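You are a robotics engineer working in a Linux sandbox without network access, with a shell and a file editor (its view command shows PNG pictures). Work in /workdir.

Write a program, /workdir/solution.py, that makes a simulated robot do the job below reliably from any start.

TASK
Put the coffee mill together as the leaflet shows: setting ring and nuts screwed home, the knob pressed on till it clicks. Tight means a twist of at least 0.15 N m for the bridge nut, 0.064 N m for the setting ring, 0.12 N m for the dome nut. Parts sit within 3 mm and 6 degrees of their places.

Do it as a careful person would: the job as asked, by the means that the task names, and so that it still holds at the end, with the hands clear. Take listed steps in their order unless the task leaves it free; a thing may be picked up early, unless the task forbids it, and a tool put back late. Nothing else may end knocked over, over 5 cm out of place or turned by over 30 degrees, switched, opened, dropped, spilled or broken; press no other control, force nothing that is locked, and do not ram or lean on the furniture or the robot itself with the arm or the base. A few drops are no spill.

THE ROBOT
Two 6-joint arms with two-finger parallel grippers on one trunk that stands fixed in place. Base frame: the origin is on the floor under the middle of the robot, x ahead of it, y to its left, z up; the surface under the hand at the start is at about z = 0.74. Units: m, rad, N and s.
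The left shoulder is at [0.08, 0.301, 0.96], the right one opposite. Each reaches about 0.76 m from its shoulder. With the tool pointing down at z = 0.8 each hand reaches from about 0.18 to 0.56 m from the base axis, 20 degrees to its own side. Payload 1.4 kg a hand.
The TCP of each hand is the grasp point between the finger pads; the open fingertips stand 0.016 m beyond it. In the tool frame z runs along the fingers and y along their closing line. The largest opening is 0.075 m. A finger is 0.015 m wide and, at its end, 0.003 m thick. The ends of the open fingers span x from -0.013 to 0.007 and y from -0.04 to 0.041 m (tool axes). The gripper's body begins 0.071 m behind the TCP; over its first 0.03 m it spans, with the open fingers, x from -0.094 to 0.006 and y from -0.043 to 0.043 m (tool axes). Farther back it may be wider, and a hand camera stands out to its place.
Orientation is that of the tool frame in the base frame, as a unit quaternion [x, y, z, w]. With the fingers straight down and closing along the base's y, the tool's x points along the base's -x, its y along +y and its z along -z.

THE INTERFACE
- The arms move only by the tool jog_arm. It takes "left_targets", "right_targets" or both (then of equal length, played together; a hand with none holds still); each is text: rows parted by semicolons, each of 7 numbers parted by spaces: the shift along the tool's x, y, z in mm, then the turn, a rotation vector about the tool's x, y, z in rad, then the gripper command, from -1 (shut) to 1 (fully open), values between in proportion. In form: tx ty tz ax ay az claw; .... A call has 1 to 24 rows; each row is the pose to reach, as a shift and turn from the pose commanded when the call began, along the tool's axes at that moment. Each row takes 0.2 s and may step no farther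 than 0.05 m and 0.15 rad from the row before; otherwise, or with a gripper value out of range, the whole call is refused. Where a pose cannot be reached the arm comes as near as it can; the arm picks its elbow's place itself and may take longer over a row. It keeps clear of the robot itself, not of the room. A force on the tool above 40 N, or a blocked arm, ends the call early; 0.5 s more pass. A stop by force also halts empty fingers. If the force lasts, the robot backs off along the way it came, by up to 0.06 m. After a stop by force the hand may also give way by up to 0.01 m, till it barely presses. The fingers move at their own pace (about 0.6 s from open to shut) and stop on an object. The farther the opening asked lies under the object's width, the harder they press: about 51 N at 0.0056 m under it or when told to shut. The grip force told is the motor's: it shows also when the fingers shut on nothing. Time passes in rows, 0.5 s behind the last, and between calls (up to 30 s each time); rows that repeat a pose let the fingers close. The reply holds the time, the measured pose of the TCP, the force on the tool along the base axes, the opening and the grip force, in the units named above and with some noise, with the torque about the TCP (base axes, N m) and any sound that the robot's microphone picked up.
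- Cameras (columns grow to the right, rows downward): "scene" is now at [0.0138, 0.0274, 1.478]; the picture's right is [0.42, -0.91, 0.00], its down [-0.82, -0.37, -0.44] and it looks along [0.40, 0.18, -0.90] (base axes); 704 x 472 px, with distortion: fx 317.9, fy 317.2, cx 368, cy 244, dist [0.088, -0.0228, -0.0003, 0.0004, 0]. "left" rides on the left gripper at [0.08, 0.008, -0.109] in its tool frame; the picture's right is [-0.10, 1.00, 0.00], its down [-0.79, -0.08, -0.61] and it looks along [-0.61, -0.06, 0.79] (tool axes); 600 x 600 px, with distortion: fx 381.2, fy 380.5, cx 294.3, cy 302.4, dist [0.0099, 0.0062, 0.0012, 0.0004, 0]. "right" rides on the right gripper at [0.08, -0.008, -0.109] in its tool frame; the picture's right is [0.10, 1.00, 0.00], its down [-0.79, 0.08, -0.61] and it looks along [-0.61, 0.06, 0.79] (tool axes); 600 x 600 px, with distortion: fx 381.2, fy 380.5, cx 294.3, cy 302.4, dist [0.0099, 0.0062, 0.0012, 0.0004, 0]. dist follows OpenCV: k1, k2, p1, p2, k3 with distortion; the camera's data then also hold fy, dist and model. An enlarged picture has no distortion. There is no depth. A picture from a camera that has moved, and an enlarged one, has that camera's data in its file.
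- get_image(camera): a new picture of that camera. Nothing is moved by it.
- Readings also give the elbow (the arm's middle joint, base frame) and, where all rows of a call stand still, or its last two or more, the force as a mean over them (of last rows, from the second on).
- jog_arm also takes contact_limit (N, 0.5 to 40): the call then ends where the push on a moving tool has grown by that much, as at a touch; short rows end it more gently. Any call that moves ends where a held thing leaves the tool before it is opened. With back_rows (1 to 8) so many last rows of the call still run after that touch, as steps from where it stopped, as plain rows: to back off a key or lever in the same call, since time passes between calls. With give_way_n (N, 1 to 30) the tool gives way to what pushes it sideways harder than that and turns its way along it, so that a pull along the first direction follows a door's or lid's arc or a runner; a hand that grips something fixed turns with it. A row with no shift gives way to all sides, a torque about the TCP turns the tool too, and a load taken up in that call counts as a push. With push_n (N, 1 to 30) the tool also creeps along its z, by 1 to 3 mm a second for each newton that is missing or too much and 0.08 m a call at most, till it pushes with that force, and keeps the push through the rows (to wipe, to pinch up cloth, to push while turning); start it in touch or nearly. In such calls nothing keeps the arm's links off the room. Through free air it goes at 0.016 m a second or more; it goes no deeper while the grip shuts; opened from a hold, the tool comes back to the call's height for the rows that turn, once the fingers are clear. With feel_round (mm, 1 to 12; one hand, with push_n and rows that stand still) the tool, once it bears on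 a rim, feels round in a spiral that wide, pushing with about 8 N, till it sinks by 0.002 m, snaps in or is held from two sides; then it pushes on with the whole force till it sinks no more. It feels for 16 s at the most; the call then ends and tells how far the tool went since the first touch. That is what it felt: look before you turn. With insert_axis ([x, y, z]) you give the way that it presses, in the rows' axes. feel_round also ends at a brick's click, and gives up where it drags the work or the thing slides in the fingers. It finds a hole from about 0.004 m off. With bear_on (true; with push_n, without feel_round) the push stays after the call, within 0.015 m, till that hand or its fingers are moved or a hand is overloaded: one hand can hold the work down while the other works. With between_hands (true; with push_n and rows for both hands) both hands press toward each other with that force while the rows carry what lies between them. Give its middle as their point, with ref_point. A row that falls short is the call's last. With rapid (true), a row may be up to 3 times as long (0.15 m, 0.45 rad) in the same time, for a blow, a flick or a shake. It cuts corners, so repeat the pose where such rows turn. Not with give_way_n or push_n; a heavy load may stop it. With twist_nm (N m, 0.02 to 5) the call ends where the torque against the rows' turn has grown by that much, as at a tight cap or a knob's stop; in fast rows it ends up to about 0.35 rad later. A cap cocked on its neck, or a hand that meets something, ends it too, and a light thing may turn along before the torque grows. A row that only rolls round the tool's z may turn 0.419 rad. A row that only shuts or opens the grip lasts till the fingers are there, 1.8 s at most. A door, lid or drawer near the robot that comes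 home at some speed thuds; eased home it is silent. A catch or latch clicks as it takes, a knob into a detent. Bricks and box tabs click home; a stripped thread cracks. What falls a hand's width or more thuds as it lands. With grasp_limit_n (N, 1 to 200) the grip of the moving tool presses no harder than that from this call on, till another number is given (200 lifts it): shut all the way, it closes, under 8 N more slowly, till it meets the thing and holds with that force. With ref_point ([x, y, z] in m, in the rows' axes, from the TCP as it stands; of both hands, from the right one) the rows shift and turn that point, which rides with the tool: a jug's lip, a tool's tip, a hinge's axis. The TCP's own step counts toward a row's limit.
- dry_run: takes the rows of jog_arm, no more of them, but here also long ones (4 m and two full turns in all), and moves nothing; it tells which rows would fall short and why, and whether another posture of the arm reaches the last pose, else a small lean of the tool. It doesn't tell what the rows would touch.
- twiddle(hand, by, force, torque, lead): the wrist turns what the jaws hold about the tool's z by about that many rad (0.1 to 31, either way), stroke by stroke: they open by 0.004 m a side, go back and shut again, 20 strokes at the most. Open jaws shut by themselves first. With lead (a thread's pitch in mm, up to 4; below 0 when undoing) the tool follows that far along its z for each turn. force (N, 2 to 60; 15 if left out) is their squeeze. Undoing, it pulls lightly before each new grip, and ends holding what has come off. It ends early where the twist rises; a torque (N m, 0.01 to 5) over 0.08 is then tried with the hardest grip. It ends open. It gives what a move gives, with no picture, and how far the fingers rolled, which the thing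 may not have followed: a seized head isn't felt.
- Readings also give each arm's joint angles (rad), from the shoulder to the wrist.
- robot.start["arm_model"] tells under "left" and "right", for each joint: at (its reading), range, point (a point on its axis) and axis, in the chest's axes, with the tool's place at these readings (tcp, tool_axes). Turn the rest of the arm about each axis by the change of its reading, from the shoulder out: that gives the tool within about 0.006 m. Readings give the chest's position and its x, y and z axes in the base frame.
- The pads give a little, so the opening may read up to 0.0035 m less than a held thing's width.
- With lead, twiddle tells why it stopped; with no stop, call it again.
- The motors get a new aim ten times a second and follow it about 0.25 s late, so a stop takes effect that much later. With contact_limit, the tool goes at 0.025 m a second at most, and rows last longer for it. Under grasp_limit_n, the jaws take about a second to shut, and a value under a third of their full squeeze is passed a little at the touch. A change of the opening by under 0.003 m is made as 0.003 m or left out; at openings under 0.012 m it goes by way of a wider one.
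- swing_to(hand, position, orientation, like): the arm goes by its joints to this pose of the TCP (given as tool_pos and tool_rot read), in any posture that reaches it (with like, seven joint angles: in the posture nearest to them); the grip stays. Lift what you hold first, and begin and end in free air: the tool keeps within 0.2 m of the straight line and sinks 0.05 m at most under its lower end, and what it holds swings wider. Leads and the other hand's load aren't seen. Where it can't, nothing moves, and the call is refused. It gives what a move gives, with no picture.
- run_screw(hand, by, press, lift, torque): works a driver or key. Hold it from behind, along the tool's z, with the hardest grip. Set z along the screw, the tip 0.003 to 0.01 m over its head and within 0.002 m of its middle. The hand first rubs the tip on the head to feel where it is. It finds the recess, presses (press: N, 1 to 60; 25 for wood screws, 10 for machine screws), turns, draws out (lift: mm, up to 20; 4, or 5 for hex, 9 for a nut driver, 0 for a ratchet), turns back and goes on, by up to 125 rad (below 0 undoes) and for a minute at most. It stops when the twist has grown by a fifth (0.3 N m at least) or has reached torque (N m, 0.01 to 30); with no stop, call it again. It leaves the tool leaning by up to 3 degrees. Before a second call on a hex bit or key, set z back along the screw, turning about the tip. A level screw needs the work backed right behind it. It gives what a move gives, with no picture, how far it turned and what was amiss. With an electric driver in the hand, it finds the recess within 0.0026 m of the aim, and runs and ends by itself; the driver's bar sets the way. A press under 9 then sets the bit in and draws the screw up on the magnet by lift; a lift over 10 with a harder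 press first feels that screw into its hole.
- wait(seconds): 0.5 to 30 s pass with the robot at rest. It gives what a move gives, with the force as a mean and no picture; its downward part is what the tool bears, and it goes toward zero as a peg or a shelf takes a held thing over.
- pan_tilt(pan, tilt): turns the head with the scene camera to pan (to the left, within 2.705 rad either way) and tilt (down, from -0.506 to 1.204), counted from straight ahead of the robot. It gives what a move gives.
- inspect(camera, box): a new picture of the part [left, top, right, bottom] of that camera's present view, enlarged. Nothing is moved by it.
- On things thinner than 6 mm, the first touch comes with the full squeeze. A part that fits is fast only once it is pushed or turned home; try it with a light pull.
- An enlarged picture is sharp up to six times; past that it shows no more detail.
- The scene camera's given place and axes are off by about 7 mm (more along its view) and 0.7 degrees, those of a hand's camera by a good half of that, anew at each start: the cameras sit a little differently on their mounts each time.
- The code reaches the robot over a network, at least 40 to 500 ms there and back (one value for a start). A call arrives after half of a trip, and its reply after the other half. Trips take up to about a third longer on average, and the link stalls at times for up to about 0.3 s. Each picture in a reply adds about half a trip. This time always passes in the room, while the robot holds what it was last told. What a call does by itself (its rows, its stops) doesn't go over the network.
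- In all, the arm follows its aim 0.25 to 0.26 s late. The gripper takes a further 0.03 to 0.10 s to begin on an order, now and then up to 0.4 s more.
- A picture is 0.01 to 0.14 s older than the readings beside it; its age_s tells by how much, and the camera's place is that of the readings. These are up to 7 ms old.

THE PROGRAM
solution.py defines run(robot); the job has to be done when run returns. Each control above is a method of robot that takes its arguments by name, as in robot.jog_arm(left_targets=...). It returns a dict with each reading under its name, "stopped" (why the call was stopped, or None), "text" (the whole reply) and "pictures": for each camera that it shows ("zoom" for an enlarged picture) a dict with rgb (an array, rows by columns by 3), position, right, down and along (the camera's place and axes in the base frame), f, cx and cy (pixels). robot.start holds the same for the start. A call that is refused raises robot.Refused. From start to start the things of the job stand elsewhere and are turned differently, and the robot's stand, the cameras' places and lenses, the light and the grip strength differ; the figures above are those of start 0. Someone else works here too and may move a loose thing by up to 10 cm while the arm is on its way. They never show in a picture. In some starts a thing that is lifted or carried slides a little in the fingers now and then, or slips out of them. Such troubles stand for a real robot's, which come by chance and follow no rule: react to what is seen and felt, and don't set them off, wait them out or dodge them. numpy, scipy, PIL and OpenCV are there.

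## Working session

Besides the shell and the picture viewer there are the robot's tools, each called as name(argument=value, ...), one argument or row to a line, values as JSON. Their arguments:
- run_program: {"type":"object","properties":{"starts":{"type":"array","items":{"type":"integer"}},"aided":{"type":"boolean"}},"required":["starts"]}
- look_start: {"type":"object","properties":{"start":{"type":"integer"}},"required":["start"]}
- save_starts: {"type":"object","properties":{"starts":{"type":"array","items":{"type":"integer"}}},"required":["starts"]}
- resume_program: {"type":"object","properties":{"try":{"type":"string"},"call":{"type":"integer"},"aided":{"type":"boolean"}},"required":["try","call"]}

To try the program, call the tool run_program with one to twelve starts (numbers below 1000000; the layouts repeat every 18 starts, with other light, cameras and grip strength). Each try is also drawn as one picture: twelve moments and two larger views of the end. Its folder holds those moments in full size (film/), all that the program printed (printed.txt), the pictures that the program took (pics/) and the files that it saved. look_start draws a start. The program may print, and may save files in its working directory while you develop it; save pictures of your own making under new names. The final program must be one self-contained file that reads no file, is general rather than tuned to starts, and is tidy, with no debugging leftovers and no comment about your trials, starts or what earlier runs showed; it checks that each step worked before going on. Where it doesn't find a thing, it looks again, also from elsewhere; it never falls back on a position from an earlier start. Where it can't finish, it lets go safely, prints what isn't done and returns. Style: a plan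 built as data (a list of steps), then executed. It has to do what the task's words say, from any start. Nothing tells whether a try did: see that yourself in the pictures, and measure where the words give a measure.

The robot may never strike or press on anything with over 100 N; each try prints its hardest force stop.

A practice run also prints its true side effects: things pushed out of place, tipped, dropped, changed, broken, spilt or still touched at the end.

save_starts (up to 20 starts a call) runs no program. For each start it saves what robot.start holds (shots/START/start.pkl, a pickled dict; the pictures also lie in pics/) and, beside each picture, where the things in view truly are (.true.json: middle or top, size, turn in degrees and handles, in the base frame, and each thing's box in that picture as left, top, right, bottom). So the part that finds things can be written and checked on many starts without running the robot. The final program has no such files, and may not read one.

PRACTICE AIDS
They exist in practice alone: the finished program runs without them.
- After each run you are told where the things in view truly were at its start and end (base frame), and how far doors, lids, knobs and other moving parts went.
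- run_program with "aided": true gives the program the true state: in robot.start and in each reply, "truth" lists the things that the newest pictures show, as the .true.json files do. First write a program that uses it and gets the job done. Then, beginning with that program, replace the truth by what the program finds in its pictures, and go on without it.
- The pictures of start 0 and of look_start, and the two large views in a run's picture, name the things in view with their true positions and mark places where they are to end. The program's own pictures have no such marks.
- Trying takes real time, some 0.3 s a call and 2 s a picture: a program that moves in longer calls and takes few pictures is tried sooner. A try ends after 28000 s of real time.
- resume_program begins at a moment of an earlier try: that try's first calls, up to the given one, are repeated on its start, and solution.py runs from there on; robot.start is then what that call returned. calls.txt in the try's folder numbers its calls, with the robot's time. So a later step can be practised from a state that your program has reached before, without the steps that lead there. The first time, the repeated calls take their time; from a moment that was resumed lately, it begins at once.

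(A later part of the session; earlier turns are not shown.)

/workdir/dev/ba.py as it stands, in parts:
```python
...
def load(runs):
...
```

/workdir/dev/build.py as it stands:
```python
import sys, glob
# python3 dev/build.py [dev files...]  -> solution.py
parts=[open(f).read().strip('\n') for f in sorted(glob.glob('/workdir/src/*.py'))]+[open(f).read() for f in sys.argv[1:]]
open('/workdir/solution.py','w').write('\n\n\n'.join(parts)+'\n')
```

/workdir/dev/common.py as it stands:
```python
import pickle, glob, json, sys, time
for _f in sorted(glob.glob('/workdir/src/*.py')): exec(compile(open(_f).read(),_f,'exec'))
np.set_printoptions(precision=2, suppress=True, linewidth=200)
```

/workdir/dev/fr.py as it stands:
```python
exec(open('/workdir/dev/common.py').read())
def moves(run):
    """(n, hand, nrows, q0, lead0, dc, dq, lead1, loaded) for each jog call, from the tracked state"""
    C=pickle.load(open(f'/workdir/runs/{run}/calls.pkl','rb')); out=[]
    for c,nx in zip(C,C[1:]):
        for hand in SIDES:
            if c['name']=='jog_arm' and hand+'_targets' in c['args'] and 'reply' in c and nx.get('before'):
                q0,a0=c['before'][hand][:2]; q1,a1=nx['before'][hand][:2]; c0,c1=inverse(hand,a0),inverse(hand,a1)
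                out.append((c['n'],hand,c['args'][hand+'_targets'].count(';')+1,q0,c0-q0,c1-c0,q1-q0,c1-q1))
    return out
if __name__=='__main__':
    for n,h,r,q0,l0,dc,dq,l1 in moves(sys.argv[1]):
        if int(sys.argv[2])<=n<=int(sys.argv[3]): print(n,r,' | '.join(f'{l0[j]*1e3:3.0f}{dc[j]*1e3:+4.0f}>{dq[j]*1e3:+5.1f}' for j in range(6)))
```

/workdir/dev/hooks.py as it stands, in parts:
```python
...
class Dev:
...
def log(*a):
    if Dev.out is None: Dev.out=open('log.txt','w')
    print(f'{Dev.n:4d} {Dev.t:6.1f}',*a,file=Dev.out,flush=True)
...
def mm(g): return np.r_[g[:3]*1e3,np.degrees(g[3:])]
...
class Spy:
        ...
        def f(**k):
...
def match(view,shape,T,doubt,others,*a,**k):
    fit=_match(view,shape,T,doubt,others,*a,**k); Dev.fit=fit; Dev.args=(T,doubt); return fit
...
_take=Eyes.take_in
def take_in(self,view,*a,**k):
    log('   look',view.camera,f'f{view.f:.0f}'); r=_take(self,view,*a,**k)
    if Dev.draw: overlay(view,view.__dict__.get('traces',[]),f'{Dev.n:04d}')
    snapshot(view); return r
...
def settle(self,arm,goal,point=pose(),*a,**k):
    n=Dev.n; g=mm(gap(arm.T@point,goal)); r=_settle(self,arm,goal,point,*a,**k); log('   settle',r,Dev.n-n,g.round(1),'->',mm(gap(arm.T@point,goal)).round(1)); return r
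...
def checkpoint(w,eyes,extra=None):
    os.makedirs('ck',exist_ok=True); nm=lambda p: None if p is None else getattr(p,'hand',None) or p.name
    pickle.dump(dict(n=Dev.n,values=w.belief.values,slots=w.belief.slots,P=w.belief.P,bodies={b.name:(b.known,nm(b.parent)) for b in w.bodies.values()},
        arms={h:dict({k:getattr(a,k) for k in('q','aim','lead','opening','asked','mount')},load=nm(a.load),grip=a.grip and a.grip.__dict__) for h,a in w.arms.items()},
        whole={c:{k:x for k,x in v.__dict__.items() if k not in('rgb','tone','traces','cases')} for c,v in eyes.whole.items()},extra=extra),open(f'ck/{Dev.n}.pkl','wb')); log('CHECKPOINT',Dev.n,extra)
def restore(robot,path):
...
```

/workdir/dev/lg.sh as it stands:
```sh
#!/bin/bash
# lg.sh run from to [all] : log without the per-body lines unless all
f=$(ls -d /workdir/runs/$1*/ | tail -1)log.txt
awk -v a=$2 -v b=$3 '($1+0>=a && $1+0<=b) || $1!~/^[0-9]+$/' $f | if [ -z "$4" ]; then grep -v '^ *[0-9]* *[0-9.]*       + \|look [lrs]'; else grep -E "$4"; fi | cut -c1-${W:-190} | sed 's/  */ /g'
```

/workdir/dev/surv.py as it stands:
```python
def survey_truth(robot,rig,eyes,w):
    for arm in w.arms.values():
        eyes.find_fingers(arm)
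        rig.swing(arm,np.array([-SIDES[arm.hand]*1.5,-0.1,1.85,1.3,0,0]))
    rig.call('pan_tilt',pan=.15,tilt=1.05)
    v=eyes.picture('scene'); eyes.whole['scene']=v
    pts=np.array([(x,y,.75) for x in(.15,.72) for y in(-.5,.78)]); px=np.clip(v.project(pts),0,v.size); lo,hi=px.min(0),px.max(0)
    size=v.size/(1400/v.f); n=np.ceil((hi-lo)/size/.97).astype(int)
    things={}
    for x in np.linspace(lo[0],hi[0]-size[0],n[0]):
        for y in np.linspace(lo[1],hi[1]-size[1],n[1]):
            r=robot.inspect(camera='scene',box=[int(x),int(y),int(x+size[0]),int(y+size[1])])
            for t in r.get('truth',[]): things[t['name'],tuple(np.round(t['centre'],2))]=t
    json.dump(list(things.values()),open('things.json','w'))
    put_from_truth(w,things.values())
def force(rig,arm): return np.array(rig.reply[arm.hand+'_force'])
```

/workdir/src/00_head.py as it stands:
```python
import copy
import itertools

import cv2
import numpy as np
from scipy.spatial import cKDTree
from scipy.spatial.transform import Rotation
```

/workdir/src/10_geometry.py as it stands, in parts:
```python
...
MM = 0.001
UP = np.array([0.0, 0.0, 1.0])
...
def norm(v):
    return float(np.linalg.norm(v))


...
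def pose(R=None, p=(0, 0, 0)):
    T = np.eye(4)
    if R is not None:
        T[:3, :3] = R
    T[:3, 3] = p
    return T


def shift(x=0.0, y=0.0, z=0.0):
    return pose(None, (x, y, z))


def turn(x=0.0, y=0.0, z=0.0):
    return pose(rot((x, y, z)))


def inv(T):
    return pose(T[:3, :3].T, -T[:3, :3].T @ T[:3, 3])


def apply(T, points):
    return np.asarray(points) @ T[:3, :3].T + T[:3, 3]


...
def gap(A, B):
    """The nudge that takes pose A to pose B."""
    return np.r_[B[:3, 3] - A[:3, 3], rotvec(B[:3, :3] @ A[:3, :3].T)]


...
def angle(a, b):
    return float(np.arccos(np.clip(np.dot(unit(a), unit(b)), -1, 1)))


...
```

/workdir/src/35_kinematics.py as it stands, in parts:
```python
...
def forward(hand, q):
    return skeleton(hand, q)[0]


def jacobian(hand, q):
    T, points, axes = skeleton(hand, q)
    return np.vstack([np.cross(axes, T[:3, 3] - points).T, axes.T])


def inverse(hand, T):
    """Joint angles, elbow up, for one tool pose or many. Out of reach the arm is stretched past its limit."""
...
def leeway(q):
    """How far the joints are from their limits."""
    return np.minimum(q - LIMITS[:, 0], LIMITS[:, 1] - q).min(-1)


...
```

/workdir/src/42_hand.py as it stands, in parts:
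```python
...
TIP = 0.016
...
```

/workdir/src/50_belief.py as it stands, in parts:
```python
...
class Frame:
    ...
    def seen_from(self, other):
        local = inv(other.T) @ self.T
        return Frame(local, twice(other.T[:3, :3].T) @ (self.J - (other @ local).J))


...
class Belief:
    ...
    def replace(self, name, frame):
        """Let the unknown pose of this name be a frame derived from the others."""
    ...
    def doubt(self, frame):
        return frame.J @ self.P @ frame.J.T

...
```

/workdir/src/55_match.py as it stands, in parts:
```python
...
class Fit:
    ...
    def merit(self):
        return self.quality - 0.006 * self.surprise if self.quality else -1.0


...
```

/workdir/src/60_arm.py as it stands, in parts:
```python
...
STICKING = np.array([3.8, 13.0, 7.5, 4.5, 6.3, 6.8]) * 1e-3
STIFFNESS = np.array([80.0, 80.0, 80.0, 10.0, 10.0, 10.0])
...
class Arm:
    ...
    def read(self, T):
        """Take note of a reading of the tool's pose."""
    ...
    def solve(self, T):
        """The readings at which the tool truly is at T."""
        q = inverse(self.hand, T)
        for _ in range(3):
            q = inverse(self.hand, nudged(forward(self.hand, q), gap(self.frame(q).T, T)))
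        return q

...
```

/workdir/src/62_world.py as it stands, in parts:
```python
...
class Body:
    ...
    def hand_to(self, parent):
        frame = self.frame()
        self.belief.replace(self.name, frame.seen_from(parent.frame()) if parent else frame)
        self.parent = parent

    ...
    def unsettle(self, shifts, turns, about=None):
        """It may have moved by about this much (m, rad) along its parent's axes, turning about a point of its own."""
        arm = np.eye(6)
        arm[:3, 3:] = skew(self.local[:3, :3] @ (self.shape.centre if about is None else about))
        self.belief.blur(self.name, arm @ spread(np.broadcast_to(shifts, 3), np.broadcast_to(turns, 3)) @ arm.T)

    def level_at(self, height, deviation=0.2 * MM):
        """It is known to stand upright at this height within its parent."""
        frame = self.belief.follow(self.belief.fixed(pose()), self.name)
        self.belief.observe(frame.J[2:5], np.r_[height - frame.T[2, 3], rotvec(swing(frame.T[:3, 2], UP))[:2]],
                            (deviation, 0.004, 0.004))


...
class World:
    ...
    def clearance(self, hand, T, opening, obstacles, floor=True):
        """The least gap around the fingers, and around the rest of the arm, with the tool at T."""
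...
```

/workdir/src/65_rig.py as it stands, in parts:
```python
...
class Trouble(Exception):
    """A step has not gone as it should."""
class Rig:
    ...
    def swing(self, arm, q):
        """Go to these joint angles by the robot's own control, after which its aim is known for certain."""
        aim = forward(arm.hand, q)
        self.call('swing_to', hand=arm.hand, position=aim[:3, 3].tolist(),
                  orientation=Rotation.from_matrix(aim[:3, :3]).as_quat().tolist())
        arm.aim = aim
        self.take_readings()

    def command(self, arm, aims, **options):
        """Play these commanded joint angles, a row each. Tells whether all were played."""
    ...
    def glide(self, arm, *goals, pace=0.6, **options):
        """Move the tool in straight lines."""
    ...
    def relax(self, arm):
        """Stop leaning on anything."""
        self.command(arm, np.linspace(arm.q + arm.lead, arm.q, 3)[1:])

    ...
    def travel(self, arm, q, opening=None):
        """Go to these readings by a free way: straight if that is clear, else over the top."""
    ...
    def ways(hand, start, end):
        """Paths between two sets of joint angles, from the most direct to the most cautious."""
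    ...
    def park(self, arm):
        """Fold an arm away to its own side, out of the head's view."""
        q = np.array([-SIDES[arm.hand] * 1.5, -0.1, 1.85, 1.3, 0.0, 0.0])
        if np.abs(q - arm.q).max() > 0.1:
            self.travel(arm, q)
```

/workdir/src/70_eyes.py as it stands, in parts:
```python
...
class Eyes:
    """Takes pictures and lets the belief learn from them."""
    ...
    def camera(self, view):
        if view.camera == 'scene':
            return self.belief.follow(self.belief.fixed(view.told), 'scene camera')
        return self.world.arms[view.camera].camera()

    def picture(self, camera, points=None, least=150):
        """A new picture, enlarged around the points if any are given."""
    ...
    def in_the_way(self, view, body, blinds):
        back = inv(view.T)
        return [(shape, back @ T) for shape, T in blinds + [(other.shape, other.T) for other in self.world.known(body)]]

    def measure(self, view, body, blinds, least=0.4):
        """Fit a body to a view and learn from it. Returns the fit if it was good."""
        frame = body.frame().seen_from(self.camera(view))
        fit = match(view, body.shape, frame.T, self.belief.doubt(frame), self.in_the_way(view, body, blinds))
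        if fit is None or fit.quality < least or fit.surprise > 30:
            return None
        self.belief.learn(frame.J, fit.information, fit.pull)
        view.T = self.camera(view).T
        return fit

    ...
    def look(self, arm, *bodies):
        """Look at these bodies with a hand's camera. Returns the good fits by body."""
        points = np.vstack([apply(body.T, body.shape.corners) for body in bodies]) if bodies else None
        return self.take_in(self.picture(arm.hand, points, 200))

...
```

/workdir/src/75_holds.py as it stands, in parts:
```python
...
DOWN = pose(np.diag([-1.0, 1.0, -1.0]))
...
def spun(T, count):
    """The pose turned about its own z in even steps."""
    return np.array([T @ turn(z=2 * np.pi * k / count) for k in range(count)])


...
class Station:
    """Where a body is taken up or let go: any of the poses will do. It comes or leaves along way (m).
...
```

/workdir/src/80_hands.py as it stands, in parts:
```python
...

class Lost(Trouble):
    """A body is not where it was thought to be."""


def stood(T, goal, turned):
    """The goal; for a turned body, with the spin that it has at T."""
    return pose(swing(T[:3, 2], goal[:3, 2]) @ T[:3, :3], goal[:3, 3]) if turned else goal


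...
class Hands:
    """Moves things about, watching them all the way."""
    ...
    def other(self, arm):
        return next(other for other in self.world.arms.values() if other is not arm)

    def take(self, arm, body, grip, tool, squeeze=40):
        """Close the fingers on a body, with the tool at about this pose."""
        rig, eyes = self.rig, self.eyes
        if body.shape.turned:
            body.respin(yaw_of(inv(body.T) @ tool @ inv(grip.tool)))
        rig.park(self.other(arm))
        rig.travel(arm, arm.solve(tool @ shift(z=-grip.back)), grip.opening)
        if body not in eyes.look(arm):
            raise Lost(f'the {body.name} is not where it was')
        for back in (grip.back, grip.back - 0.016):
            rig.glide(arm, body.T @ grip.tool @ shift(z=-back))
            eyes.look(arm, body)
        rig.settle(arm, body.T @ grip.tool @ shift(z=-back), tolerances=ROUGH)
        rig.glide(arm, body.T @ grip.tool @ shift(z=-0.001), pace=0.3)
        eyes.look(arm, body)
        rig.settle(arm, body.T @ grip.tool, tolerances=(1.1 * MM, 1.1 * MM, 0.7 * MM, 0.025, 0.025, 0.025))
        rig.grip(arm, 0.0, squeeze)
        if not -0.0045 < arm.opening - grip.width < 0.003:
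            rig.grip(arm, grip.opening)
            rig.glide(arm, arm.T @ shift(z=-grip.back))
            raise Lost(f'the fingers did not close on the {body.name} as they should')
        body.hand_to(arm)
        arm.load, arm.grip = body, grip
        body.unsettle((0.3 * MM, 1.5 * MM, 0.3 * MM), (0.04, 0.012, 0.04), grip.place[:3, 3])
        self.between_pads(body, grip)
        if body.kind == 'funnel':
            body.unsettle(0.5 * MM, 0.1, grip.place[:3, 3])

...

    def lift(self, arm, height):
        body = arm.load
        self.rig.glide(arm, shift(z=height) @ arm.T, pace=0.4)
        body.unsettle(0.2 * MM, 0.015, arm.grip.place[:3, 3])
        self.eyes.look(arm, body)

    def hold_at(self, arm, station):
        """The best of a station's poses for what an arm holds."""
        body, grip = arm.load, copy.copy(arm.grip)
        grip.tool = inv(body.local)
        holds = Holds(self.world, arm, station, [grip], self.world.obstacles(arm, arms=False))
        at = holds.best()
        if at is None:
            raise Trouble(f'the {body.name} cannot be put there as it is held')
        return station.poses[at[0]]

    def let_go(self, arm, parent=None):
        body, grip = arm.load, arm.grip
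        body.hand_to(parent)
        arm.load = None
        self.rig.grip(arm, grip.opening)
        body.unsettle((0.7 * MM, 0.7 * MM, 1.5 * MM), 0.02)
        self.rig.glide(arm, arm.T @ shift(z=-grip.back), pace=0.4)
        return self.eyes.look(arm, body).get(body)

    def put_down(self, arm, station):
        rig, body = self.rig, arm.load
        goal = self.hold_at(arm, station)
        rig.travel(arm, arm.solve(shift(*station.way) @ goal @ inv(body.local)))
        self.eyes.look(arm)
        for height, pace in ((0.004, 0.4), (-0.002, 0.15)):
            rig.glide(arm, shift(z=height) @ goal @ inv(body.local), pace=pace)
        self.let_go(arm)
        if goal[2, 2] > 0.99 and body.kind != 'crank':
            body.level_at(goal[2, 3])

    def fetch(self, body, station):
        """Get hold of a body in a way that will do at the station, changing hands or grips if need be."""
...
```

View /tmp/m.png

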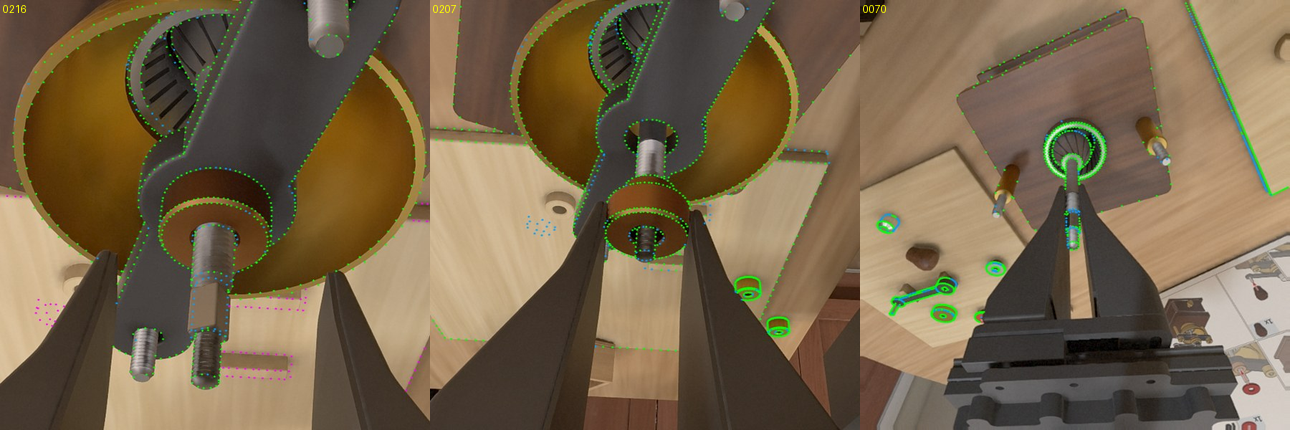

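```bash
cd /workdir && cat > src/85_mill.py <<'EOF'
# ---------------------------------------------------------------- the steps of the job

@dataclasses.dataclass
class Step:
    """One thing to do with one part. Heights are in mm over the case's foot, x in mm along the bridge.

    The part goes down along its guide, past the mouths (where it first meets something narrow) to its seat, and is
    let go drop above that. A threaded part stops at first by thread short of its seat, and takes torque (N m)."""
    action: str
    name: str
    seat: float = 0.0
    mouths: tuple = ()
    guide: str = 'case'
    x: float = 0.0
    drop: float = 0.0
    thread: float = 0.0
    torque: float = 0.0


class Mill:
    """Puts parts onto the mill."""

    def __init__(self, hands):
        self.hands, self.rig, self.eyes, self.world = hands, hands.rig, hands.eyes, hands.world
        self.case = self.world['case']

    def place(self, step, height):
        """The pose on a step's axis at this height."""
        case = self.case.T
        if step.guide == 'case':
            return case @ shift(step.x * MM, 0, height * MM)
        guide = self.world[step.guide].T
        return guide @ shift(z=(case[2, 3] + height * MM - guide[2, 3]) / guide[2, 2])

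    def offset(self, step):
        """How far a part is from its seat: sideways and upward (mm), and its tilt (degrees)."""
        T = inv(self.place(step, step.seat)) @ self.world[step.name].T
        return norm(T[:2, 3]) / MM, T[2, 3] / MM, np.degrees(angle(T[:3, 2], UP))

    def bring(self, step, count):
        """Fetch a part and hold it over its place, turned in one of count ways. Returns the arm and the part's goal
        as a function of height."""
        body, hands = self.world[step.name], self.hands
        end = step.seat + step.thread + step.drop
        station = Station(spun(self.case.T @ shift(step.x * MM, 0, end * MM), count),
                          UP * (step.mouths[0] + 14 - end) * MM, 1.0)
        arm = hands.fetch(body, station)
        chosen = hands.hold_at(arm, station)
        spin = inv(self.case.T) @ chosen
        hands.carry(arm, shift(*station.way) @ chosen)

        def goal(height):
            place = self.place(step, height)
            return stood(body.T, place, True) if body.shape.turned else pose((self.case.T @ spin)[:3, :3], place[:3, 3])
        return arm, goal

    def line_up(self, arm, goal):
        """Bring the held part to a goal that is worked out anew from each look."""
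        body = arm.load
        self.rig.glide(arm, goal() @ inv(body.local), pace=0.3)
        for _ in range(4):
            self.hands.watch(arm)
            if norm(gap(body.T, goal())[:2]) < 0.6 * MM:
                break
            self.rig.settle(arm, goal(), body.local)

    def enter(self, arm, goal, mouth, lowest):
        """Pass a mouth. Where the part meets the rim instead, it is lifted and tried a little to one side."""
        body, depth = arm.load, min(6, mouth - lowest)
        for x, y in ((0, 0), (0, 0), (0.9, 0), (-0.9, 0), (0, 0.9), (0, -0.9)):
            aside = shift(x * MM, y * MM)
            self.line_up(arm, lambda: aside @ goal(mouth + 2.5))
            self.rig.glide(arm, aside @ goal(mouth - depth) @ inv(body.local), pace=0.1)
            if gap(body.T, goal(mouth))[2] > 0.35 * depth * MM:
                return
            body.unsettle(0.4 * MM, 0.03, arm.grip.place[:3, 3])
        raise Trouble(f'the {body.name} does not go on')

    def lower(self, step):
        """Lower a part onto its seat, or onto the start of its thread."""
        body = self.world[step.name]
        arm, goal = self.bring(step, 24 if body.shape.turned else 2)
        lowest = step.seat + step.thread + step.drop - 2
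        for mouth in step.mouths:
            self.enter(arm, goal, mouth, lowest - 1)
        self.rig.glide(arm, goal(lowest) @ inv(body.local), pace=0.15)
        self.hands.watch(arm)
        self.release(arm, step)

    def release(self, arm, step):
        body, rest = arm.load, step.seat + step.thread
        fall = max(self.offset(step)[1] - step.thread, 0) * MM
        if step.guide == 'spindle':
            self.world['spindle'].unsettle((0.3 * MM, 0.3 * MM, 0.1 * MM), 0.005)
        if not self.hands.let_go(arm, self.case, min(fall, 0.006)):
            raise Lost(body, 'is not seen on its seat')
        aside, above, tilt = self.offset(step)
        if aside > 2.6 or above > step.thread + 2 or tilt > 5 + step.thread:
            raise Trouble(f'the {body.name} does not sit right')
        if not step.thread:
            body.level_at(rest * MM, 0.3 * MM)

    # ------------------------------------------------------------ screwing

    def over(self, step, T):
        """The tool's pose for turning a threaded part, rolled like T."""
        height = step.seat + np.clip(self.offset(step)[1], 0, step.thread + 1)
        place = self.place(step, height + 2.4) @ shift(z=TIP)
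        return pose(swing(T[:3, 2], -place[:3, 2]) @ T[:3, :3], place[:3, 3])

    def rolls(self, arm, T, opening):
        """The widest range of rolls about T's z that the arm can make without touching anything."""
        rolls = np.arange(-32, 33) * 0.1 - inverse(arm.hand, T)[5]
        tools = np.array([T @ turn(z=roll) for roll in rolls])
        joints = inverse(arm.hand, tools)
        obstacles = self.world.obstacles(arm, self.case)
        obstacles = obstacles[obstacles[:, 2] > T[2, 3] + 0.004]
        free = [leeway(q) > 0.13 and min(self.world.clearance(arm.hand, tool, opening, obstacles, False)) > 0.004
                for q, tool in zip(joints, tools)]
        runs = [list(run) for good, run in itertools.groupby(range(len(rolls)), free.__getitem__) if good]
        best = max(runs, key=len, default=[0])
        return rolls[best[0]], rolls[best[-1]]

    def roll(self, arm, T, by, sink=0.0):
        count = int(abs(by)) + 1
        self.rig.glide(arm, *(T @ turn(z=by * k / count) @ shift(z=sink * k / count) for k in range(1, count + 1)), pace=1.0)

    def twist(self, arm):
        """The torque that the tool puts on what it turns (N m), less the wrist's own friction."""
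        return self.rig.reply[arm.hand + '_ft_torque'][2] - STICKING[5] * STIFFNESS[5]

    def screw(self, step):
        """Run a threaded part down in strokes, with a grip so light that it slips at the seat; then tighten it."""
        rig, body, arm = self.rig, self.world[step.name], self.world.arms['left']
        width = 2 * body.shape.high[0]
        opening, squeeze = width + 0.011, max(0.13 / (width / 2), 7)
        rig.park(self.hands.other(arm))
        first, last = self.rolls(arm, self.over(step, DOWN), opening)
        if last - first < 0.5:
            raise Trouble(f'the {body.name} is out of reach')

        def tool(roll):
            return self.over(step, DOWN) @ turn(z=roll)

        def close(roll, squeeze):
            body.unsettle((0.2 * MM, 0.2 * MM, 0.8 * MM), 0.01)
            self.case.unsettle((0.2 * MM, 0.2 * MM, 0), (0, 0, 0.004))
            self.eyes.take_in(self.eyes.picture(arm.hand, apply(body.T, body.shape.corners), 300))
            rig.settle(arm, tool(roll), tolerances=(1.1 * MM, 1.1 * MM, 1.0 * MM, 0.025, 0.025, 0.05))
            rig.grip(arm, 0.0, squeeze)
            if abs(arm.opening - width) > 0.004:
                rig.grip(arm, opening)
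                rig.glide(arm, shift(z=0.035) @ arm.T)
                raise Lost(body, 'is not between the fingers')

        def reopen(roll, to):
            rig.relax(arm)
            rig.grip(arm, opening)
            self.roll(arm, tool(roll), to - roll)

        rig.travel(arm, arm.solve(shift(z=0.035) @ tool(first)), opening)
        if body not in self.eyes.look(arm):
            raise Lost(body, 'is not on its thread')
        rig.glide(arm, tool(first), pace=0.3)
        for _ in range(int(110 / (last - first))):
            close(first, squeeze)
            self.roll(arm, tool(first), last - first, (last - first) / (2 * np.pi) * 1.5 * MM)
            start = last
            if arm.lead[5] > 0.019:
                start = max(first, (first + last) / 2 - 0.4)
                reopen(last, start)
                close(start, 200)
                rolled, tight = self.tighten(arm, step, min(last - start, 0.9))
                start += rolled
                if tight:
                    rig.relax(arm)
                    rig.grip(arm, opening)
                    rig.glide(arm, shift(z=0.035) @ arm.T, pace=0.4)
                    self.case.unsettle((1 * MM, 1 * MM, 0), (0, 0, 0.02))
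                    body.unsettle((0.2 * MM, 0.2 * MM, 1.5 * MM), 0.01)
                    self.eyes.look(arm, body)
                    if self.offset(step)[1] > 2.5:
                        raise Trouble(f'the {body.name} is tight before it is home')
                    return
            reopen(start, first)
        raise Trouble(f'the {body.name} does not get tight')

    def tighten(self, arm, step, most):
        """Turn on in small steps while bearing down. Returns the roll made, and whether the torque was reached."""
        rig, twists = self.rig, [0.0]
        rig.relax(arm)
        T, down = forward(arm.hand, arm.q), jacobian(arm.hand, arm.q)[2] * -5 / STIFFNESS
        for roll in np.arange(0.03, most, 0.035):
            rig.command(arm, [inverse(arm.hand, T @ turn(z=roll)) + down] * 2)
            twists.append(self.twist(arm))
            if np.mean(twists[-2:]) > step.torque:
                return roll, True
        return roll, False
EOF
python3 - <<'EOF'
import re
p='/workdir/src/80_hands.py'; s=open(p).read()
s=s.replace('''class Lost(Trouble):
    """A body is not where it was thought to be."""
''','''class Lost(Trouble):
    """A body is not where it was thought to be."""

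    def __init__(self, body, how):
        super().__init__(f'the {body.name} {how}')
        self.body = body
''')
s=s.replace("raise Lost(f'the {body.name} is not where it was')","raise Lost(body, 'is not where it was')")
s=s.replace("raise Lost(f'the fingers did not close on the {body.name} as they should')","raise Lost(body, 'is not between the fingers')")
a=s.index('    def lift(self'); b=s.index('    def hold_at')
s=s[:a]+'''    def watch(self, arm, least=300):
        """Look at what an arm holds and at what is around it. The body may have slid in the fingers, or out."""
        body, eyes = arm.load, self.eyes
        if arm.opening < arm.grip.width * 0.5 - 0.001:
            body.hand_to(None)
            arm.load = None
            raise Lost(body, 'has slipped out of the fingers')
        view = eyes.picture(arm.hand, apply(body.T, body.shape.corners), least)
        eyes.follow_slide(view, body, arm.grip.place[:3, 3])
        return eyes.take_in(view)

    def lift(self, arm, height):
        self.rig.glide(arm, shift(z=height) @ arm.T, pace=0.4)
        arm.load.unsettle(0.2 * MM, 0.015, arm.grip.place[:3, 3])
        self.watch(arm, 200)

    def carry(self, arm, T):
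        """Bring the held body to about this pose."""
        try:
            self.rig.travel(arm, arm.solve(T @ inv(arm.load.local)))
        finally:
            self.watch(arm, 600)

'''+s[b:]
s=s.replace('''    def let_go(self, arm, parent=None):
        body, grip = arm.load, arm.grip
        body.hand_to(parent)
        arm.load = None
        self.rig.grip(arm, grip.opening)
        body.unsettle((0.7 * MM, 0.7 * MM, 1.5 * MM), 0.02)
''','''    def let_go(self, arm, parent=None, fall=0.0):
        body, grip = arm.load, arm.grip
        body.hand_to(parent)
        arm.load = None
        self.rig.grip(arm, grip.opening)
        self.belief.values[body.name] = shift(z=-fall) @ body.local
        body.unsettle((0.7 * MM, 0.7 * MM, 1.5 * MM), 0.03)
''')
s=s.replace('''        rig.travel(arm, arm.solve(shift(*station.way) @ goal @ inv(body.local)))
        self.eyes.look(arm)
''','''        self.carry(arm, shift(*station.way) @ goal)
''')
open(p,'w').write(s)
p='/workdir/src/70_eyes.py'; s=open(p).read()
s=s.replace('''    def take_in(self''','''    def follow_slide(self, view, body, pinch):
        """Allow for a slide in the fingers if the picture is explained clearly better by one."""
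        blinds, before = self.blinds(view), self.belief.P.copy()
        merits = []
        for shifts, turns in ((0, 0), ((2.5 * MM, 0.3 * MM, 2.5 * MM), (0.02, 0.1, 0.02))):
            body.unsettle(shifts, turns, pinch)
            fit = self.fit(view, body, blinds)[1]
            merits.append(fit.merit() if fit else -1)
        if merits[1] < merits[0] + 0.06:
            self.belief.P = before

    def take_in(self''')
s=s.replace('''    def measure(self, view, body, blinds, least=0.4):
        """Fit a body to a view and learn from it. Returns the fit if it was good."""
        frame = body.frame().seen_from(self.camera(view))
        fit = match(view, body.shape, frame.T, self.belief.doubt(frame), self.in_the_way(view, body, blinds))
''','''    def fit(self, view, body, blinds):
        frame = body.frame().seen_from(self.camera(view))
        return frame, match(view, body.shape, frame.T, self.belief.doubt(frame), self.in_the_way(view, body, blinds))

    def measure(self, view, body, blinds, least=0.4):
        """Fit a body to a view and learn from it. Returns the fit if it was good."""
        frame, fit = self.fit(view, body, blinds)
''')
open(p,'w').write(s)
p='/workdir/src/00_head.py'; s=open(p).read()
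s=s.replace("import copy\n","import copy\nimport dataclasses\n"); open(p,'w').write(s)
EOF
cat >> dev/hooks.py <<'EOF'
def tr(kind): return [(t['centre'],t['yaw'],t['tilt']) for t in Dev.truth.get(kind,[]) if t['n']>Dev.n-4]
def wrap_log(cls,name,f):
    old=getattr(cls,name)
    def new(self,*a,**k):
        r=old(self,*a,**k); f(self,r,*a,**k); return r
    setattr(cls,name,new)
def stat(rig,arm):
    r=rig.reply; return 'Mz',r[arm.hand+'_ft_torque'][2],'F',np.array(r[arm.hand+'_force']),'lead',(arm.lead*1e3).round(0),'open',arm.opening,r[arm.hand+'_grasp_force']
wrap_log(Mill,'twist',lambda s,r,arm: log('TWIST',round(r,2),*stat(s.rig,arm)))
wrap_log(Mill,'roll',lambda s,r,arm,T,by,*a: by>0 and log('ROLL',round(by,2),*stat(s.rig,arm)))
wrap_log(Mill,'line_up',lambda s,r,arm,goal: log('LINED',arm.load.name,mm(gap(arm.load.T,goal())).round(1),'z',round((inv(s.case.T)@arm.load.T)[2,3]*1e3,1)))
wrap_log(Mill,'enter',lambda s,r,arm,goal,mouth,*a: log('PASSED',mouth,mm(gap(arm.load.T,goal(mouth))).round(1),*stat(s.rig,arm)))
wrap_log(Hands,'let_go',lambda s,r,arm,*a: log('LETGO',r and round(r.quality,2)))
for _n in('lower','screw'): wrap_log(Mill,_n,lambda s,r,step: log('DONE',step.action,step.name,np.array(s.offset(step)),tr(s.world[step.name].kind)))
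_fs=Eyes.follow_slide
def follow_slide(self,view,body,pinch):
    P=self.belief.P.copy(); _fs(self,view,body,pinch)
    if np.abs(P-self.belief.P).max()>0: log('SLIDE?',body.name)
Eyes.follow_slide=follow_slide
EOF
cat > dev/exp10.py <<'EOF'
@guarded
def run(robot):
    w,rig,eyes,_=restore(robot,'/workdir/runs/016_start14/ck/342.pkl'); h=Hands(rig,eyes); m=Mill(h); arm=w.arms['left']
    rig.grip(arm,.03); rig.glide(arm,shift(z=.035)@arm.T)
    wrap_log(Mill,'over',lambda s,r,step,T: Dev.truth.get('spindle',[{'n':0}])[0]['n']==Dev.n and getattr(Dev,'last',0)!=Dev.n and (setattr(Dev,'last',Dev.n),log('OVER',np.array(s.offset(step)),tr(s.world[step.name].kind),tr('spindle'),tr('case'))))
    for st in [Step('screw','bridge nut 1',116,x=51,thread=6.5,torque=.25),
        Step('lower','bridge nut 2',116,(128.4,),x=-51,thread=6.5),Step('screw','bridge nut 2',116,x=-51,thread=6.5,torque=.25),
        Step('lower','thrust washer',124.6,(156.5,147,136),'spindle',drop=1),
        Step('lower','setting ring',126.5,(156.5,147),'spindle',thread=6)]:
        getattr(m,st.action)(st); checkpoint(w,eyes,st.name)
EOF
python3 dev/build.py dev/hooks.py dev/surv.py dev/exp10.py && python3 -c "import solution"; sed -n 1,12p runs/016_start14/log.txt | cut -c1-150; tail -20 runs/016_start14/log.txt | cut -c1-150
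```

```text
 251  358.2    look left f762
 251  358.2       + case           n 72 q0.79 s 1.0 mv [ 0.7 -0.   0.2  0.1 -0.1 -0. ] err -0.3 0.8 0.6 tilt 0.0/0 yaw -0.3
 251  358.2       + funnel         n 55 q0.66 s 0.5 mv [ 0.1  0.   0.2 -0.  -0.1 -0. ] err -1.0 0.2 -0.3 tilt 0.2/0
 251  358.2       + bridge         n177 q0.62 s 1.9 mv [ 0.2  0.   0.5  0.2 -0.  -0.1] err -0.5 0.5 -0.4 tilt 0.3/0 yaw -0.4
 251  358.2       + spindle        n 82 q0.48 s 3.5 mv [-0.  -0.   0.1 -0.  -0.   0.3] err -0.8 0.7 -0.7 tilt 0.1/0
 251  358.2       + ring burr      n 58 q0.70 s 0.4 mv [-0.   0.1 -0.2 -0.1  0.1  0. ] err -0.8 0.8 -0.4 tilt 0.2/0
 251  358.2       + bridge nut 1   n213 q0.62 s 3.5 mv [-0.6 -0.7  0.8 -0.4  0.1 -0. ] err -0.3 0.3 -1.5 tilt 0.2/0
 251  358.2       + bush           n145 q0.66 s 0.8 mv [-0.  -0.   0.  -0.4  0.1  0. ] err -0.7 1.0 -0.5 tilt 0.4/0
 251  358.2       + left board     n 29 q0.57 s 0.4 mv [ 0.3 -0.4  0.4  0.1  0.1  0. ] err -0.2 0.0 0.1 tilt 0.1/0 yaw -0.1
 251  358.2 NUT [ 51.07   0.11 121.94] [([0.291, 0.094, 0.868], -121.0, 0)] range 4.049999999999986
 251  358.2    settle True 0 [-0.4  0.6 -1.7 -0.5 -0.1  0.2] -> [-0.4  0.6 -1.7 -0.5 -0.1  0.2]
 252  360.9 closed stop None Mz -0.01 F [1.5 0.2 0.3] lead [ 0. -9.  6. -7.  5. -3.] q6 -1.866 open 0.0187 7.0 {}
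 329  679.8       + left board     n 25 q0.62 s 0.1 mv [ 0.3 -0.1  0.1  0.   0.  -0. ] err -0.2 -0.0 0.1 tilt 0.1/0 yaw -0.1
 329  679.8 NUT [ 51.85   0.04 117.34] [([0.291, 0.093, 0.862], -120.0, 0)] range 4.049999999999986
 330  681.2    settle True 1 [-1.3  0.5 -1.4  0.2 -0.1 -0.3] -> [ 0.3 -0.7 -1.1 -0.  -0.5 -0.2]
 331  682.8 closed stop None Mz 0.04 F [-0.4 -0.9  0.3] lead [-2. -6.  2.  3. -6.  6.] q6 -1.867 open 0.0187 11.2 {}
 333  698.6 turned stop None Mz 0.15 F [ 1.1 -2.3  0.5] lead [  2. -10.   8.  -3. -10.  18.] q6 1.9 open 0.0191 8.5 {}
 337  710.5    look left f762
 337  710.5       + case           n 74 q0.72 s 1.2 mv [ 0.  -0.2  0.5  0.  -0.1  0.2] err -0.3 0.7 0.7 tilt 0.0/0 yaw 0.7
 337  710.5       + funnel         n 56 q0.73 s 0.9 mv [ 0.1 -0.  -0.1  0.  -0.1 -0.1] err -0.0 0.2 -0.2 tilt 0.1/0
 337  710.5       + bridge         n177 q0.58 s 0.8 mv [ 0.1 -0.   0.4  0.1 -0.1  0. ] err 0.4 1.5 -0.4 tilt 0.3/0 yaw 0.6
 337  710.5       + spindle        n 71 q0.45 s 0.3 mv [-0.  -0.   0.  -0.  -0.   0.1] err 0.2 0.6 -0.6 tilt 0.1/0
 337  710.5       + ring burr      n 50 q0.82 s 0.0 mv [ 0.   0.  -0.2 -0.1  0.1  0. ] err 0.2 0.7 -0.3 tilt 0.1/0
 337  710.5       + bridge nut 1   n213 q0.59 s 0.1 mv [ 0.   0.  -0.1 -0.   0.   0. ] err -0.7 0.4 0.2 tilt 0.1/0
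 337  710.5       + bush           n145 q0.60 s 0.1 mv [ 0.   0.1 -0.1 -0.2  0.1 -0. ] err 0.3 1.0 -0.5 tilt 0.8/0
 337  710.5       + left board     n 30 q0.63 s 0.6 mv [ 0.5 -0.1  0.   0.   0.1 -0.1] err -0.2 -0.0 0.1 tilt 0.1/0 yaw -0.1
 337  710.5 NUT [ 51.92  -0.01 117.47] [([0.291, 0.093, 0.862], -123.0, 0)] range 4.049999999999986
 339  713.0    settle True 2 [-1.  -3.5 -0.1 -0.4  0.3 -0.5] -> [-0.7 -0.6 -0.3  0.2  0.5 -0.2]
 340  715.2 closed stop None Mz -0.01 F [0.4 0.3 0.4] lead [-8. -5. -2. -4.  5. -4.] q6 -1.864 open 0.0186 7.2 {}
 342  731.5 turned stop None Mz 0.1 F [ 3.6 -3.6 -0.6] lead [  4. -10.   6.  -1.  -6.  20.] q6 1.901 open 0.0191 8.5 {}
 342  731.5 CHECKPOINT 342 None
 342  731.5 cpu 6 t 731.5
```

resume_program(
  try="016_start14",
  call=342,
  aided=true,
)

```text
start 14: the program ran to its end; ended at 1410 s after 382 calls; force stops 1, the hardest at 40 N; side effects: none; picture: runs/018_start14/film.png
truly, at the start (base frame, m): mill case middle [0.307, 0.142, 0.804], turned -108.0 degrees; grounds drawer middle [0.404, 0.56, 0.77], turned 150.0 degrees; ring burr middle [0.45, 0.431, 0.759], turned -123.0 degrees; burr spindle middle [0.344, 0.369, 0.802], turned -119.0 degrees; mill funnel middle [0.271, 0.476, 0.768], turned -90.0 degrees; bearing bridge middle [0.289, 0.338, 0.763], turned -90.0 degrees; spindle bush middle [0.475, -0.077, 0.757], turned -106.0 degrees; thrust washer middle [0.454, -0.152, 0.76], turned -106.0 degrees; lock washer middle [0.39, -0.054, 0.76], turned -106.0 degrees; mill crank middle [0.359, -0.167, 0.772], turned -106.0 degrees; bridge nut middle [0.228, 0.398, 0.755], turned -27.0 degrees; setting ring middle [0.413, -0.2, 0.754], turned 130.0 degrees; dome nut middle [0.263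, -0.094, 0.758], turned 11.0 degrees; crank knob middle [0.318, -0.106, 0.762], turned 146.0 degrees; burr parts board middle [0.355, 0.4, 0.749], turned -90.0 degrees; crank parts board middle [0.361, -0.141, 0.752], turned -106.0 degrees
truly, at the end (base frame, m): mill case middle [0.311, 0.144, 0.804], turned -109.0 degrees; grounds drawer middle [0.404, 0.56, 0.77], turned 150.0 degrees; ring burr middle [0.311, 0.144, 0.811], turned -138.0 degrees; burr spindle middle [0.311, 0.144, 0.845], turned -62.0 degrees; mill funnel middle [0.311, 0.144, 0.83], turned -154.0 degrees; bearing bridge middle [0.311, 0.143, 0.852], turned -110.0 degrees; spindle bush middle [0.311, 0.144, 0.857], turned -146.0 degrees; thrust washer middle [0.31, 0.144, 0.866], turned -124.0 degrees; lock washer middle [0.39, -0.054, 0.76], turned -106.0 degrees; mill crank middle [0.358, -0.167, 0.772], turned -106.0 degrees; bridge nut middle [0.294, 0.096, 0.862], turned -139.0 degrees; bridge nut middle [0.328, 0.192, 0.862], turned 45.0 degrees; setting ring middle [0.311, 0.144, 0.877], turned -92.0 degrees; dome nut middle [0.263, -0.094, 0.758], turned 11.0 degrees; crank knob middle [0.318, -0.106, 0.762], turned 146.0 degrees; burr parts board middle [0.355, 0.4, 0.749], turned -90.0 degrees
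724 cpu 28 t 1409.8
```

```bash
cd /workdir && W=150 dev/lg.sh 018 342 730 'ROLL|TWIST|DONE|PASSED|ROUTE|SLIDE|stopped|CHECK|took|LETGO|Trace|Error|Trouble' | sed 's/F \[[^]]*\] lead \[.* \([-0-9]*\)\.\] open/l6 \1/'
```

```text
 354 765.0 ROLL 4.0 Mz 0.08 l6 21 0.0187 12.0
 363 779.9 TWIST 0.08 Mz 0.15 l6 23 0.018 58.2
 364 781.1 TWIST 0.15 Mz 0.22 l6 36 0.018 58.1
 365 782.2 TWIST 0.21 Mz 0.28 l6 40 0.018 58.0
 366 783.4 TWIST 0.19 Mz 0.26 l6 41 0.018 58.2
 367 784.5 TWIST 0.23 Mz 0.3 l6 43 0.018 57.6
 368 785.7 TWIST 0.27 Mz 0.34 l6 51 0.018 58.5
 372 790.0 DONE screw bridge nut 1 [0.08 0.61 0.64] [([0.291, 0.093, 0.862], -133.0, 0), ([0.184, 0.483, 0.745], 69.0, 0)]
 372 790.0 CHECKPOINT 372 bridge nut 1
 372 790.0 ROUTE bridge nut 2 left lean 10 direct [ 0.68 0.4 2.43 0.39 -0.15 1.04] 0.4s
 385 809.0 took bridge nut 2 0.0189 33.6 [-1.3 0. -0.4 -0. 0.1 -0. ]
 393 828.2 PASSED 128.4 [ 0.5 -0.4 5.3 -0.3 -0.2 -0. ] Mz 0.03 l6 -4 0.0189 34.3
 398 833.4 LETGO 0.7
 398 833.4 DONE lower bridge nut 2 [0.62 7.07 0.94] [([0.291, 0.093, 0.862], -133.0, 0), ([0.323, 0.19, 0.868], 87.0, 0)]
 398 833.4 CHECKPOINT 398 bridge nut 2
 407 858.4 ROLL 4.1 Mz 0.05 l6 8 0.0189 14.5
 416 886.1 ROLL 4.1 Mz 0.06 l6 16 0.0181 14.6
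 426 914.5 ROLL 4.1 Mz 0.08 l6 10 0.0181 12.4
 436 943.4 ROLL 4.1 Mz 0.08 l6 6 0.0181 11.7
 447 972.8 ROLL 4.1 Mz 0.04 l6 7 0.0181 11.4
 456 1000.4 ROLL 4.1 Mz 0.07 l6 12 0.0181 11.9
 466 1029.0 ROLL 4.1 Mz 0.05 l6 11 0.0181 10.9
 480 1061.4 ROLL 4.1 Mz 0.05 l6 17 0.0181 11.0
 489 1089.0 ROLL 4.1 Mz 0.06 l6 15 0.0181 12.5
 500 1114.8 jog_arm {'stopped': 'stopped in row 3 (left hand): the force on the tool passed its limit at 40 N (the readings are from after the stop
 500 1114.8 ROLL 4.1 Mz -0.05 l6 0 0.018 11.4
 514 1148.4 ROLL 4.1 Mz 0.08 l6 27 0.0191 16.0
 525 1164.7 TWIST 0.13 Mz 0.2 l6 24 0.0187 57.7
 526 1165.8 TWIST 0.23 Mz 0.3 l6 48 0.0187 57.5
 527 1167.0 TWIST 0.26 Mz 0.33 l6 52 0.0187 57.8
 528 1168.1 TWIST 0.22 Mz 0.29 l6 47 0.0187 58.2
 529 1169.3 TWIST 0.14 Mz 0.21 l6 46 0.0186 58.5
 530 1170.4 TWIST 0.16 Mz 0.23 l6 38 0.0184 57.6
 531 1171.6 TWIST 0.08 Mz 0.15 l6 29 0.0183 58.2
 532 1172.8 TWIST 0.04 Mz 0.11 l6 34 0.0181 58.3
 533 1173.9 TWIST 0.01 Mz 0.08 l6 25 0.018 58.2
 534 1175.1 TWIST -0.03 Mz 0.04 l6 19 0.0178 58.1
 535 1176.3 TWIST 0.06 Mz 0.13 l6 29 0.0177 58.0
 536 1177.4 TWIST 0.2 Mz 0.27 l6 35 0.0175 57.6
 537 1178.6 TWIST 0.24 Mz 0.31 l6 45 0.0174 57.9
 538 1179.7 TWIST 0.37 Mz 0.44 l6 60 0.0175 58.0
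 542 1184.1 DONE screw bridge nut 2 [0.66 0.4 0.55] [([0.294, 0.096, 0.862], -139.0, 0), ([0.328, 0.192, 0.862], 45.0, 0)]
 542 1184.1 CHECKPOINT 542 bridge nut 2
 542 1184.1 ROUTE thrust washer right lean 20 direct [ 0.31 0.81 1.53 0.88 -0.34 -1.78] 0.0s
 555 1210.4 took thrust washer 0.027 34.9 [ 1. -0. -2.1 0. 0.1 -0. ]
 593 1253.2 PASSED 156.5 [ 2. 0.2 8. 0.5 0. -0. ] Mz 0.01 l6 0 0.027 35.0
 606 1266.3 PASSED 147 [ 0.9 -0.9 6.5 0.4 0.2 -0. ] Mz 0.0 l6 -3 0.027 35.2
 609 1271.0 PASSED 136 [ 0.6 -0.3 9. 0.4 0.4 -0. ] Mz -0.02 l6 -3 0.027 34.7
 614 1276.4 LETGO 0.88
 614 1276.4 DONE lower thrust washer [ 0.64 -0.04 0.33] [([0.31, 0.144, 0.866], -122.0, 0)]
 614 1276.4 CHECKPOINT 614 thrust washer
 614 1276.4 ROUTE setting ring right lean 20 direct [0.32 0.55 2.04 0.35 0.28 0.9 ] 0.0s
 630 1303.7 took setting ring 0.034 35.6 [ 0.2 0. 1.1 -0. 0.1 0. ]
 659 1342.8 PASSED 156.5 [ 3. 0.4 8.3 0.7 -0. -0. ] Mz -0.03 l6 -9 0.034 35.1
 719 1404.4 PASSED 147 [ 0.6 0.7 9.2 0.6 0.1 -0. ] Mz 0.02 l6 1 0.034 34.8
 724 1409.8 LETGO 0.55
 724 1409.8 DONE lower setting ring [0.67 6.59 0.21] [([0.311, 0.144, 0.877], -92.0, 0)]
 724 1409.8 CHECKPOINT 724 setting ring
```

```bash
cd /workdir && W=330 dev/lg.sh 018 490 514 'settle|stopped|nut 2|case ' ; python3 dev/fr.py 018_start14 146 162; W=150 dev/lg.sh 018 555 720 'settle|LINED|PASSED'
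```

```text
 494 1102.3 + case n 42 q0.89 s 0.4 mv [-0.2 -0.1 -0.6 0.1 0. 0. ] err -1.0 0.2 0.7 tilt 0.1/0 yaw -0.4
 494 1102.3 + bridge nut 2 n212 q0.60 s 0.4 mv [-0. -0.4 1. 0. -0.1 -0.1] err -1.3 0.4 0.3 tilt 0.2/0
 497 1106.0 settle True 3 [ 0.3 -1. -2.1 -0.1 -0.2 -0.2] -> [-0.1 -0.1 0.9 0.1 0.1 0.1]
 500 1114.8 jog_arm {'stopped': 'stopped in row 3 (left hand): the force on the tool passed its limit at 40 N (the readings are from after the stop); the commanded pose is now the measured one', 'stops so far': '1, the hardest at 40 N', 'stopped in row 3 (left hand)': 'the force on the tool passed its limit at 40 N (the readi
 506 1130.2 + case n 38 q0.88 s12.3 mv [-1.4 1.4 1. -0. -0.5 0.7] err -2.7 -1.5 0.7 tilt 0.1/0 yaw 0.2
 506 1130.2 + bridge nut 2 n212 q0.63 s 0.2 mv [-0.1 0. 0.6 0.4 0.1 0.1] err -3.8 -1.4 0.3 tilt 0.2/0
 511 1135.7 settle True 5 [ 4.6 4.9 -1.5 1. -0. -0.4] -> [ 0.6 0.6 0.1 -0.1 0.6 -1.1]
 568 1228.0 settle False 7 [ 1.9 0.1 2.2 0.4 0.2 -0. ] -> [-0. 0.5 0.8 0.5 -0.2 -0.1]
 576 1235.4 settle False 7 [ 0.9 -0.6 -0.2 0.3 -0.4 0. ] -> [ 2.8 -0.7 0.5 0.5 -0.4 -0.4]
 584 1242.8 settle False 7 [ 0.9 0.2 0.4 0.4 -0.4 0. ] -> [ 2.6 -0.7 -1.6 0.5 -0.1 -0.4]
 592 1250.4 settle False 7 [ 1.3 -0.1 -1.8 0.6 -0.2 0. ] -> [-0.1 -0.1 -2.6 0.1 0.1 0.2]
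 592 1250.4 LINED thrust washer [-0.1 -0.1 -2.6 0.1 0.1 -0. ] z 161.6
 593 1253.2 PASSED 156.5 [ 2. 0.2 8. 0.5 0. -0. ] Mz 0.01 F [3.3 5.8 1.2] lead [ -6. -16. 7. -8. -11. 0.] open 0.027 35.0
 597 1256.7 settle True 2 [ 1.8 0.6 2.1 0.3 -0.1 0. ] -> [ 0. -0.3 1.3 0.1 0.1 -0. ]
 604 1263.3 settle True 6 [ 0.9 -0.8 1.1 -0. 0.1 -0. ] -> [ 0.5 -0.3 -0. 0.2 0.1 -0. ]
 605 1263.3 LINED thrust washer [-0.3 -0.3 -0.1 0.1 0.1 -0. ] z 149.6
 606 1266.3 PASSED 147 [ 0.9 -0.9 6.5 0.4 0.2 -0. ] Mz 0.0 F [3.7 5.1 1.5] lead [ -6. -19. 21. -14. -12. -3.] open 0.027 35.2
 608 1267.7 LINED thrust washer [ 0.1 -0.5 -2.3 0.4 0.2 -0. ] z 140.8
 609 1271.0 PASSED 136 [ 0.6 -0.3 9. 0.4 0.4 -0. ] Mz -0.02 F [ 0.8 1.1 -0.6] lead [ -8. -18. 6. -1. -14. -3.] open 0.027 34.7
 622 1295.2 settle True 1 [ 2.8 -1.4 -0.4 0.3 -0.3 -0.4] -> [ 0.2 0.8 -1.1 0.4 0.3 0.1]
 629 1302.2 settle True 5 [ 2.4 -2.1 -3.2 0.6 -0. -0.3] -> [ 0.6 0.5 -0.6 0.1 0. 0.2]
 640 1323.6 settle True 3 [ 2.9 -0.1 4. 0.9 0.1 -0. ] -> [ 0. 0.3 -0.2 0.2 0.3 -0. ]
 648 1331.2 settle False 7 [ 1.2 -0.9 -2.3 -0.1 0.3 -0. ] -> [ 1.4 -0. 0.2 0.6 -0.4 -0. ]
 650 1332.8 settle True 1 [ 1.1 0.7 0.7 0.6 -0.3 -0. ] -> [ 0.3 0.1 0.7 0.3 -0.3 -0. ]
 658 1340.4 settle False 7 [ 1.2 -0.3 0.5 0.2 -0.3 -0. ] -> [ 1.9 -0.8 -0. 0.1 0.2 -0.3]
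 658 1340.4 LINED setting ring [ 1.9 -0.8 -0. 0.1 0.2 -0. ] z 159.0
 659 1342.8 PASSED 156.5 [ 3. 0.4 8.3 0.7 -0. -0. ] Mz -0.03 F [ 6.1 10.8 1.5] lead [-11. -17. 9. -11. -13. -9.] open 0.034 35.1
 668 1352.0 settle False 7 [ 1.8 0.6 2.4 0.3 0.3 -0. ] -> [0.4 0.8 3.6 0.2 0.2 0. ]
 676 1359.5 settle False 7 [ 1.1 0.3 4.1 0.2 0.2 -0. ] -> [ 1.5 0.3 4.9 0.6 0.1 -0.3]
 684 1367.2 settle False 7 [ 0.8 1. 5. 0.6 0.1 -0. ] -> [ 0.9 0.1 -2.2 0.2 0.4 -0.2]
 685 1367.2 LINED setting ring [ 0.5 0.3 -2.1 0.1 0.4 -0. ] z 151.6
 695 1379.1 settle False 7 [ 0.7 -1.1 1. 0.2 0.5 -0. ] -> [ 2.3 -0.8 -0.7 0.2 0. -0.3]
 697 1380.7 settle True 1 [ 1.4 -0.3 -0.7 0.2 0.1 -0. ] -> [-0.2 -0.3 0.8 0.4 0.1 -0.1]
 705 1388.1 settle False 7 [ 0.7 -1.1 0.8 0.2 0.1 -0. ] -> [ 0.9 -1.2 -0.1 0.1 0.3 -0.3]
 707 1389.6 settle True 1 [ 0.1 -1.1 0.1 0. 0.2 -0. ] -> [ 0.3 -0.4 0.9 0.3 0. 0.1]
 707 1389.6 LINED setting ring [ 0.3 -0.4 0.9 0.3 0. -0. ] z 148.6
 717 1401.2 settle False 7 [ 1.7 -1.8 -2. 0.4 0.5 -0. ] -> [ 1. -0.3 -3.1 0. 0.3 0. ]
 718 1401.2 LINED setting ring [ 0.5 -0.2 -3.4 0. 0.3 -0. ] z 152.9
 719 1404.4 PASSED 147 [ 0.6 0.7 9.2 0.6 0.1 -0. ] Mz 0.02 F [1.3 1.6 1.1] lead [ -8. 4. 4. -4. -14. 1.] open 0.034 34.8
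```

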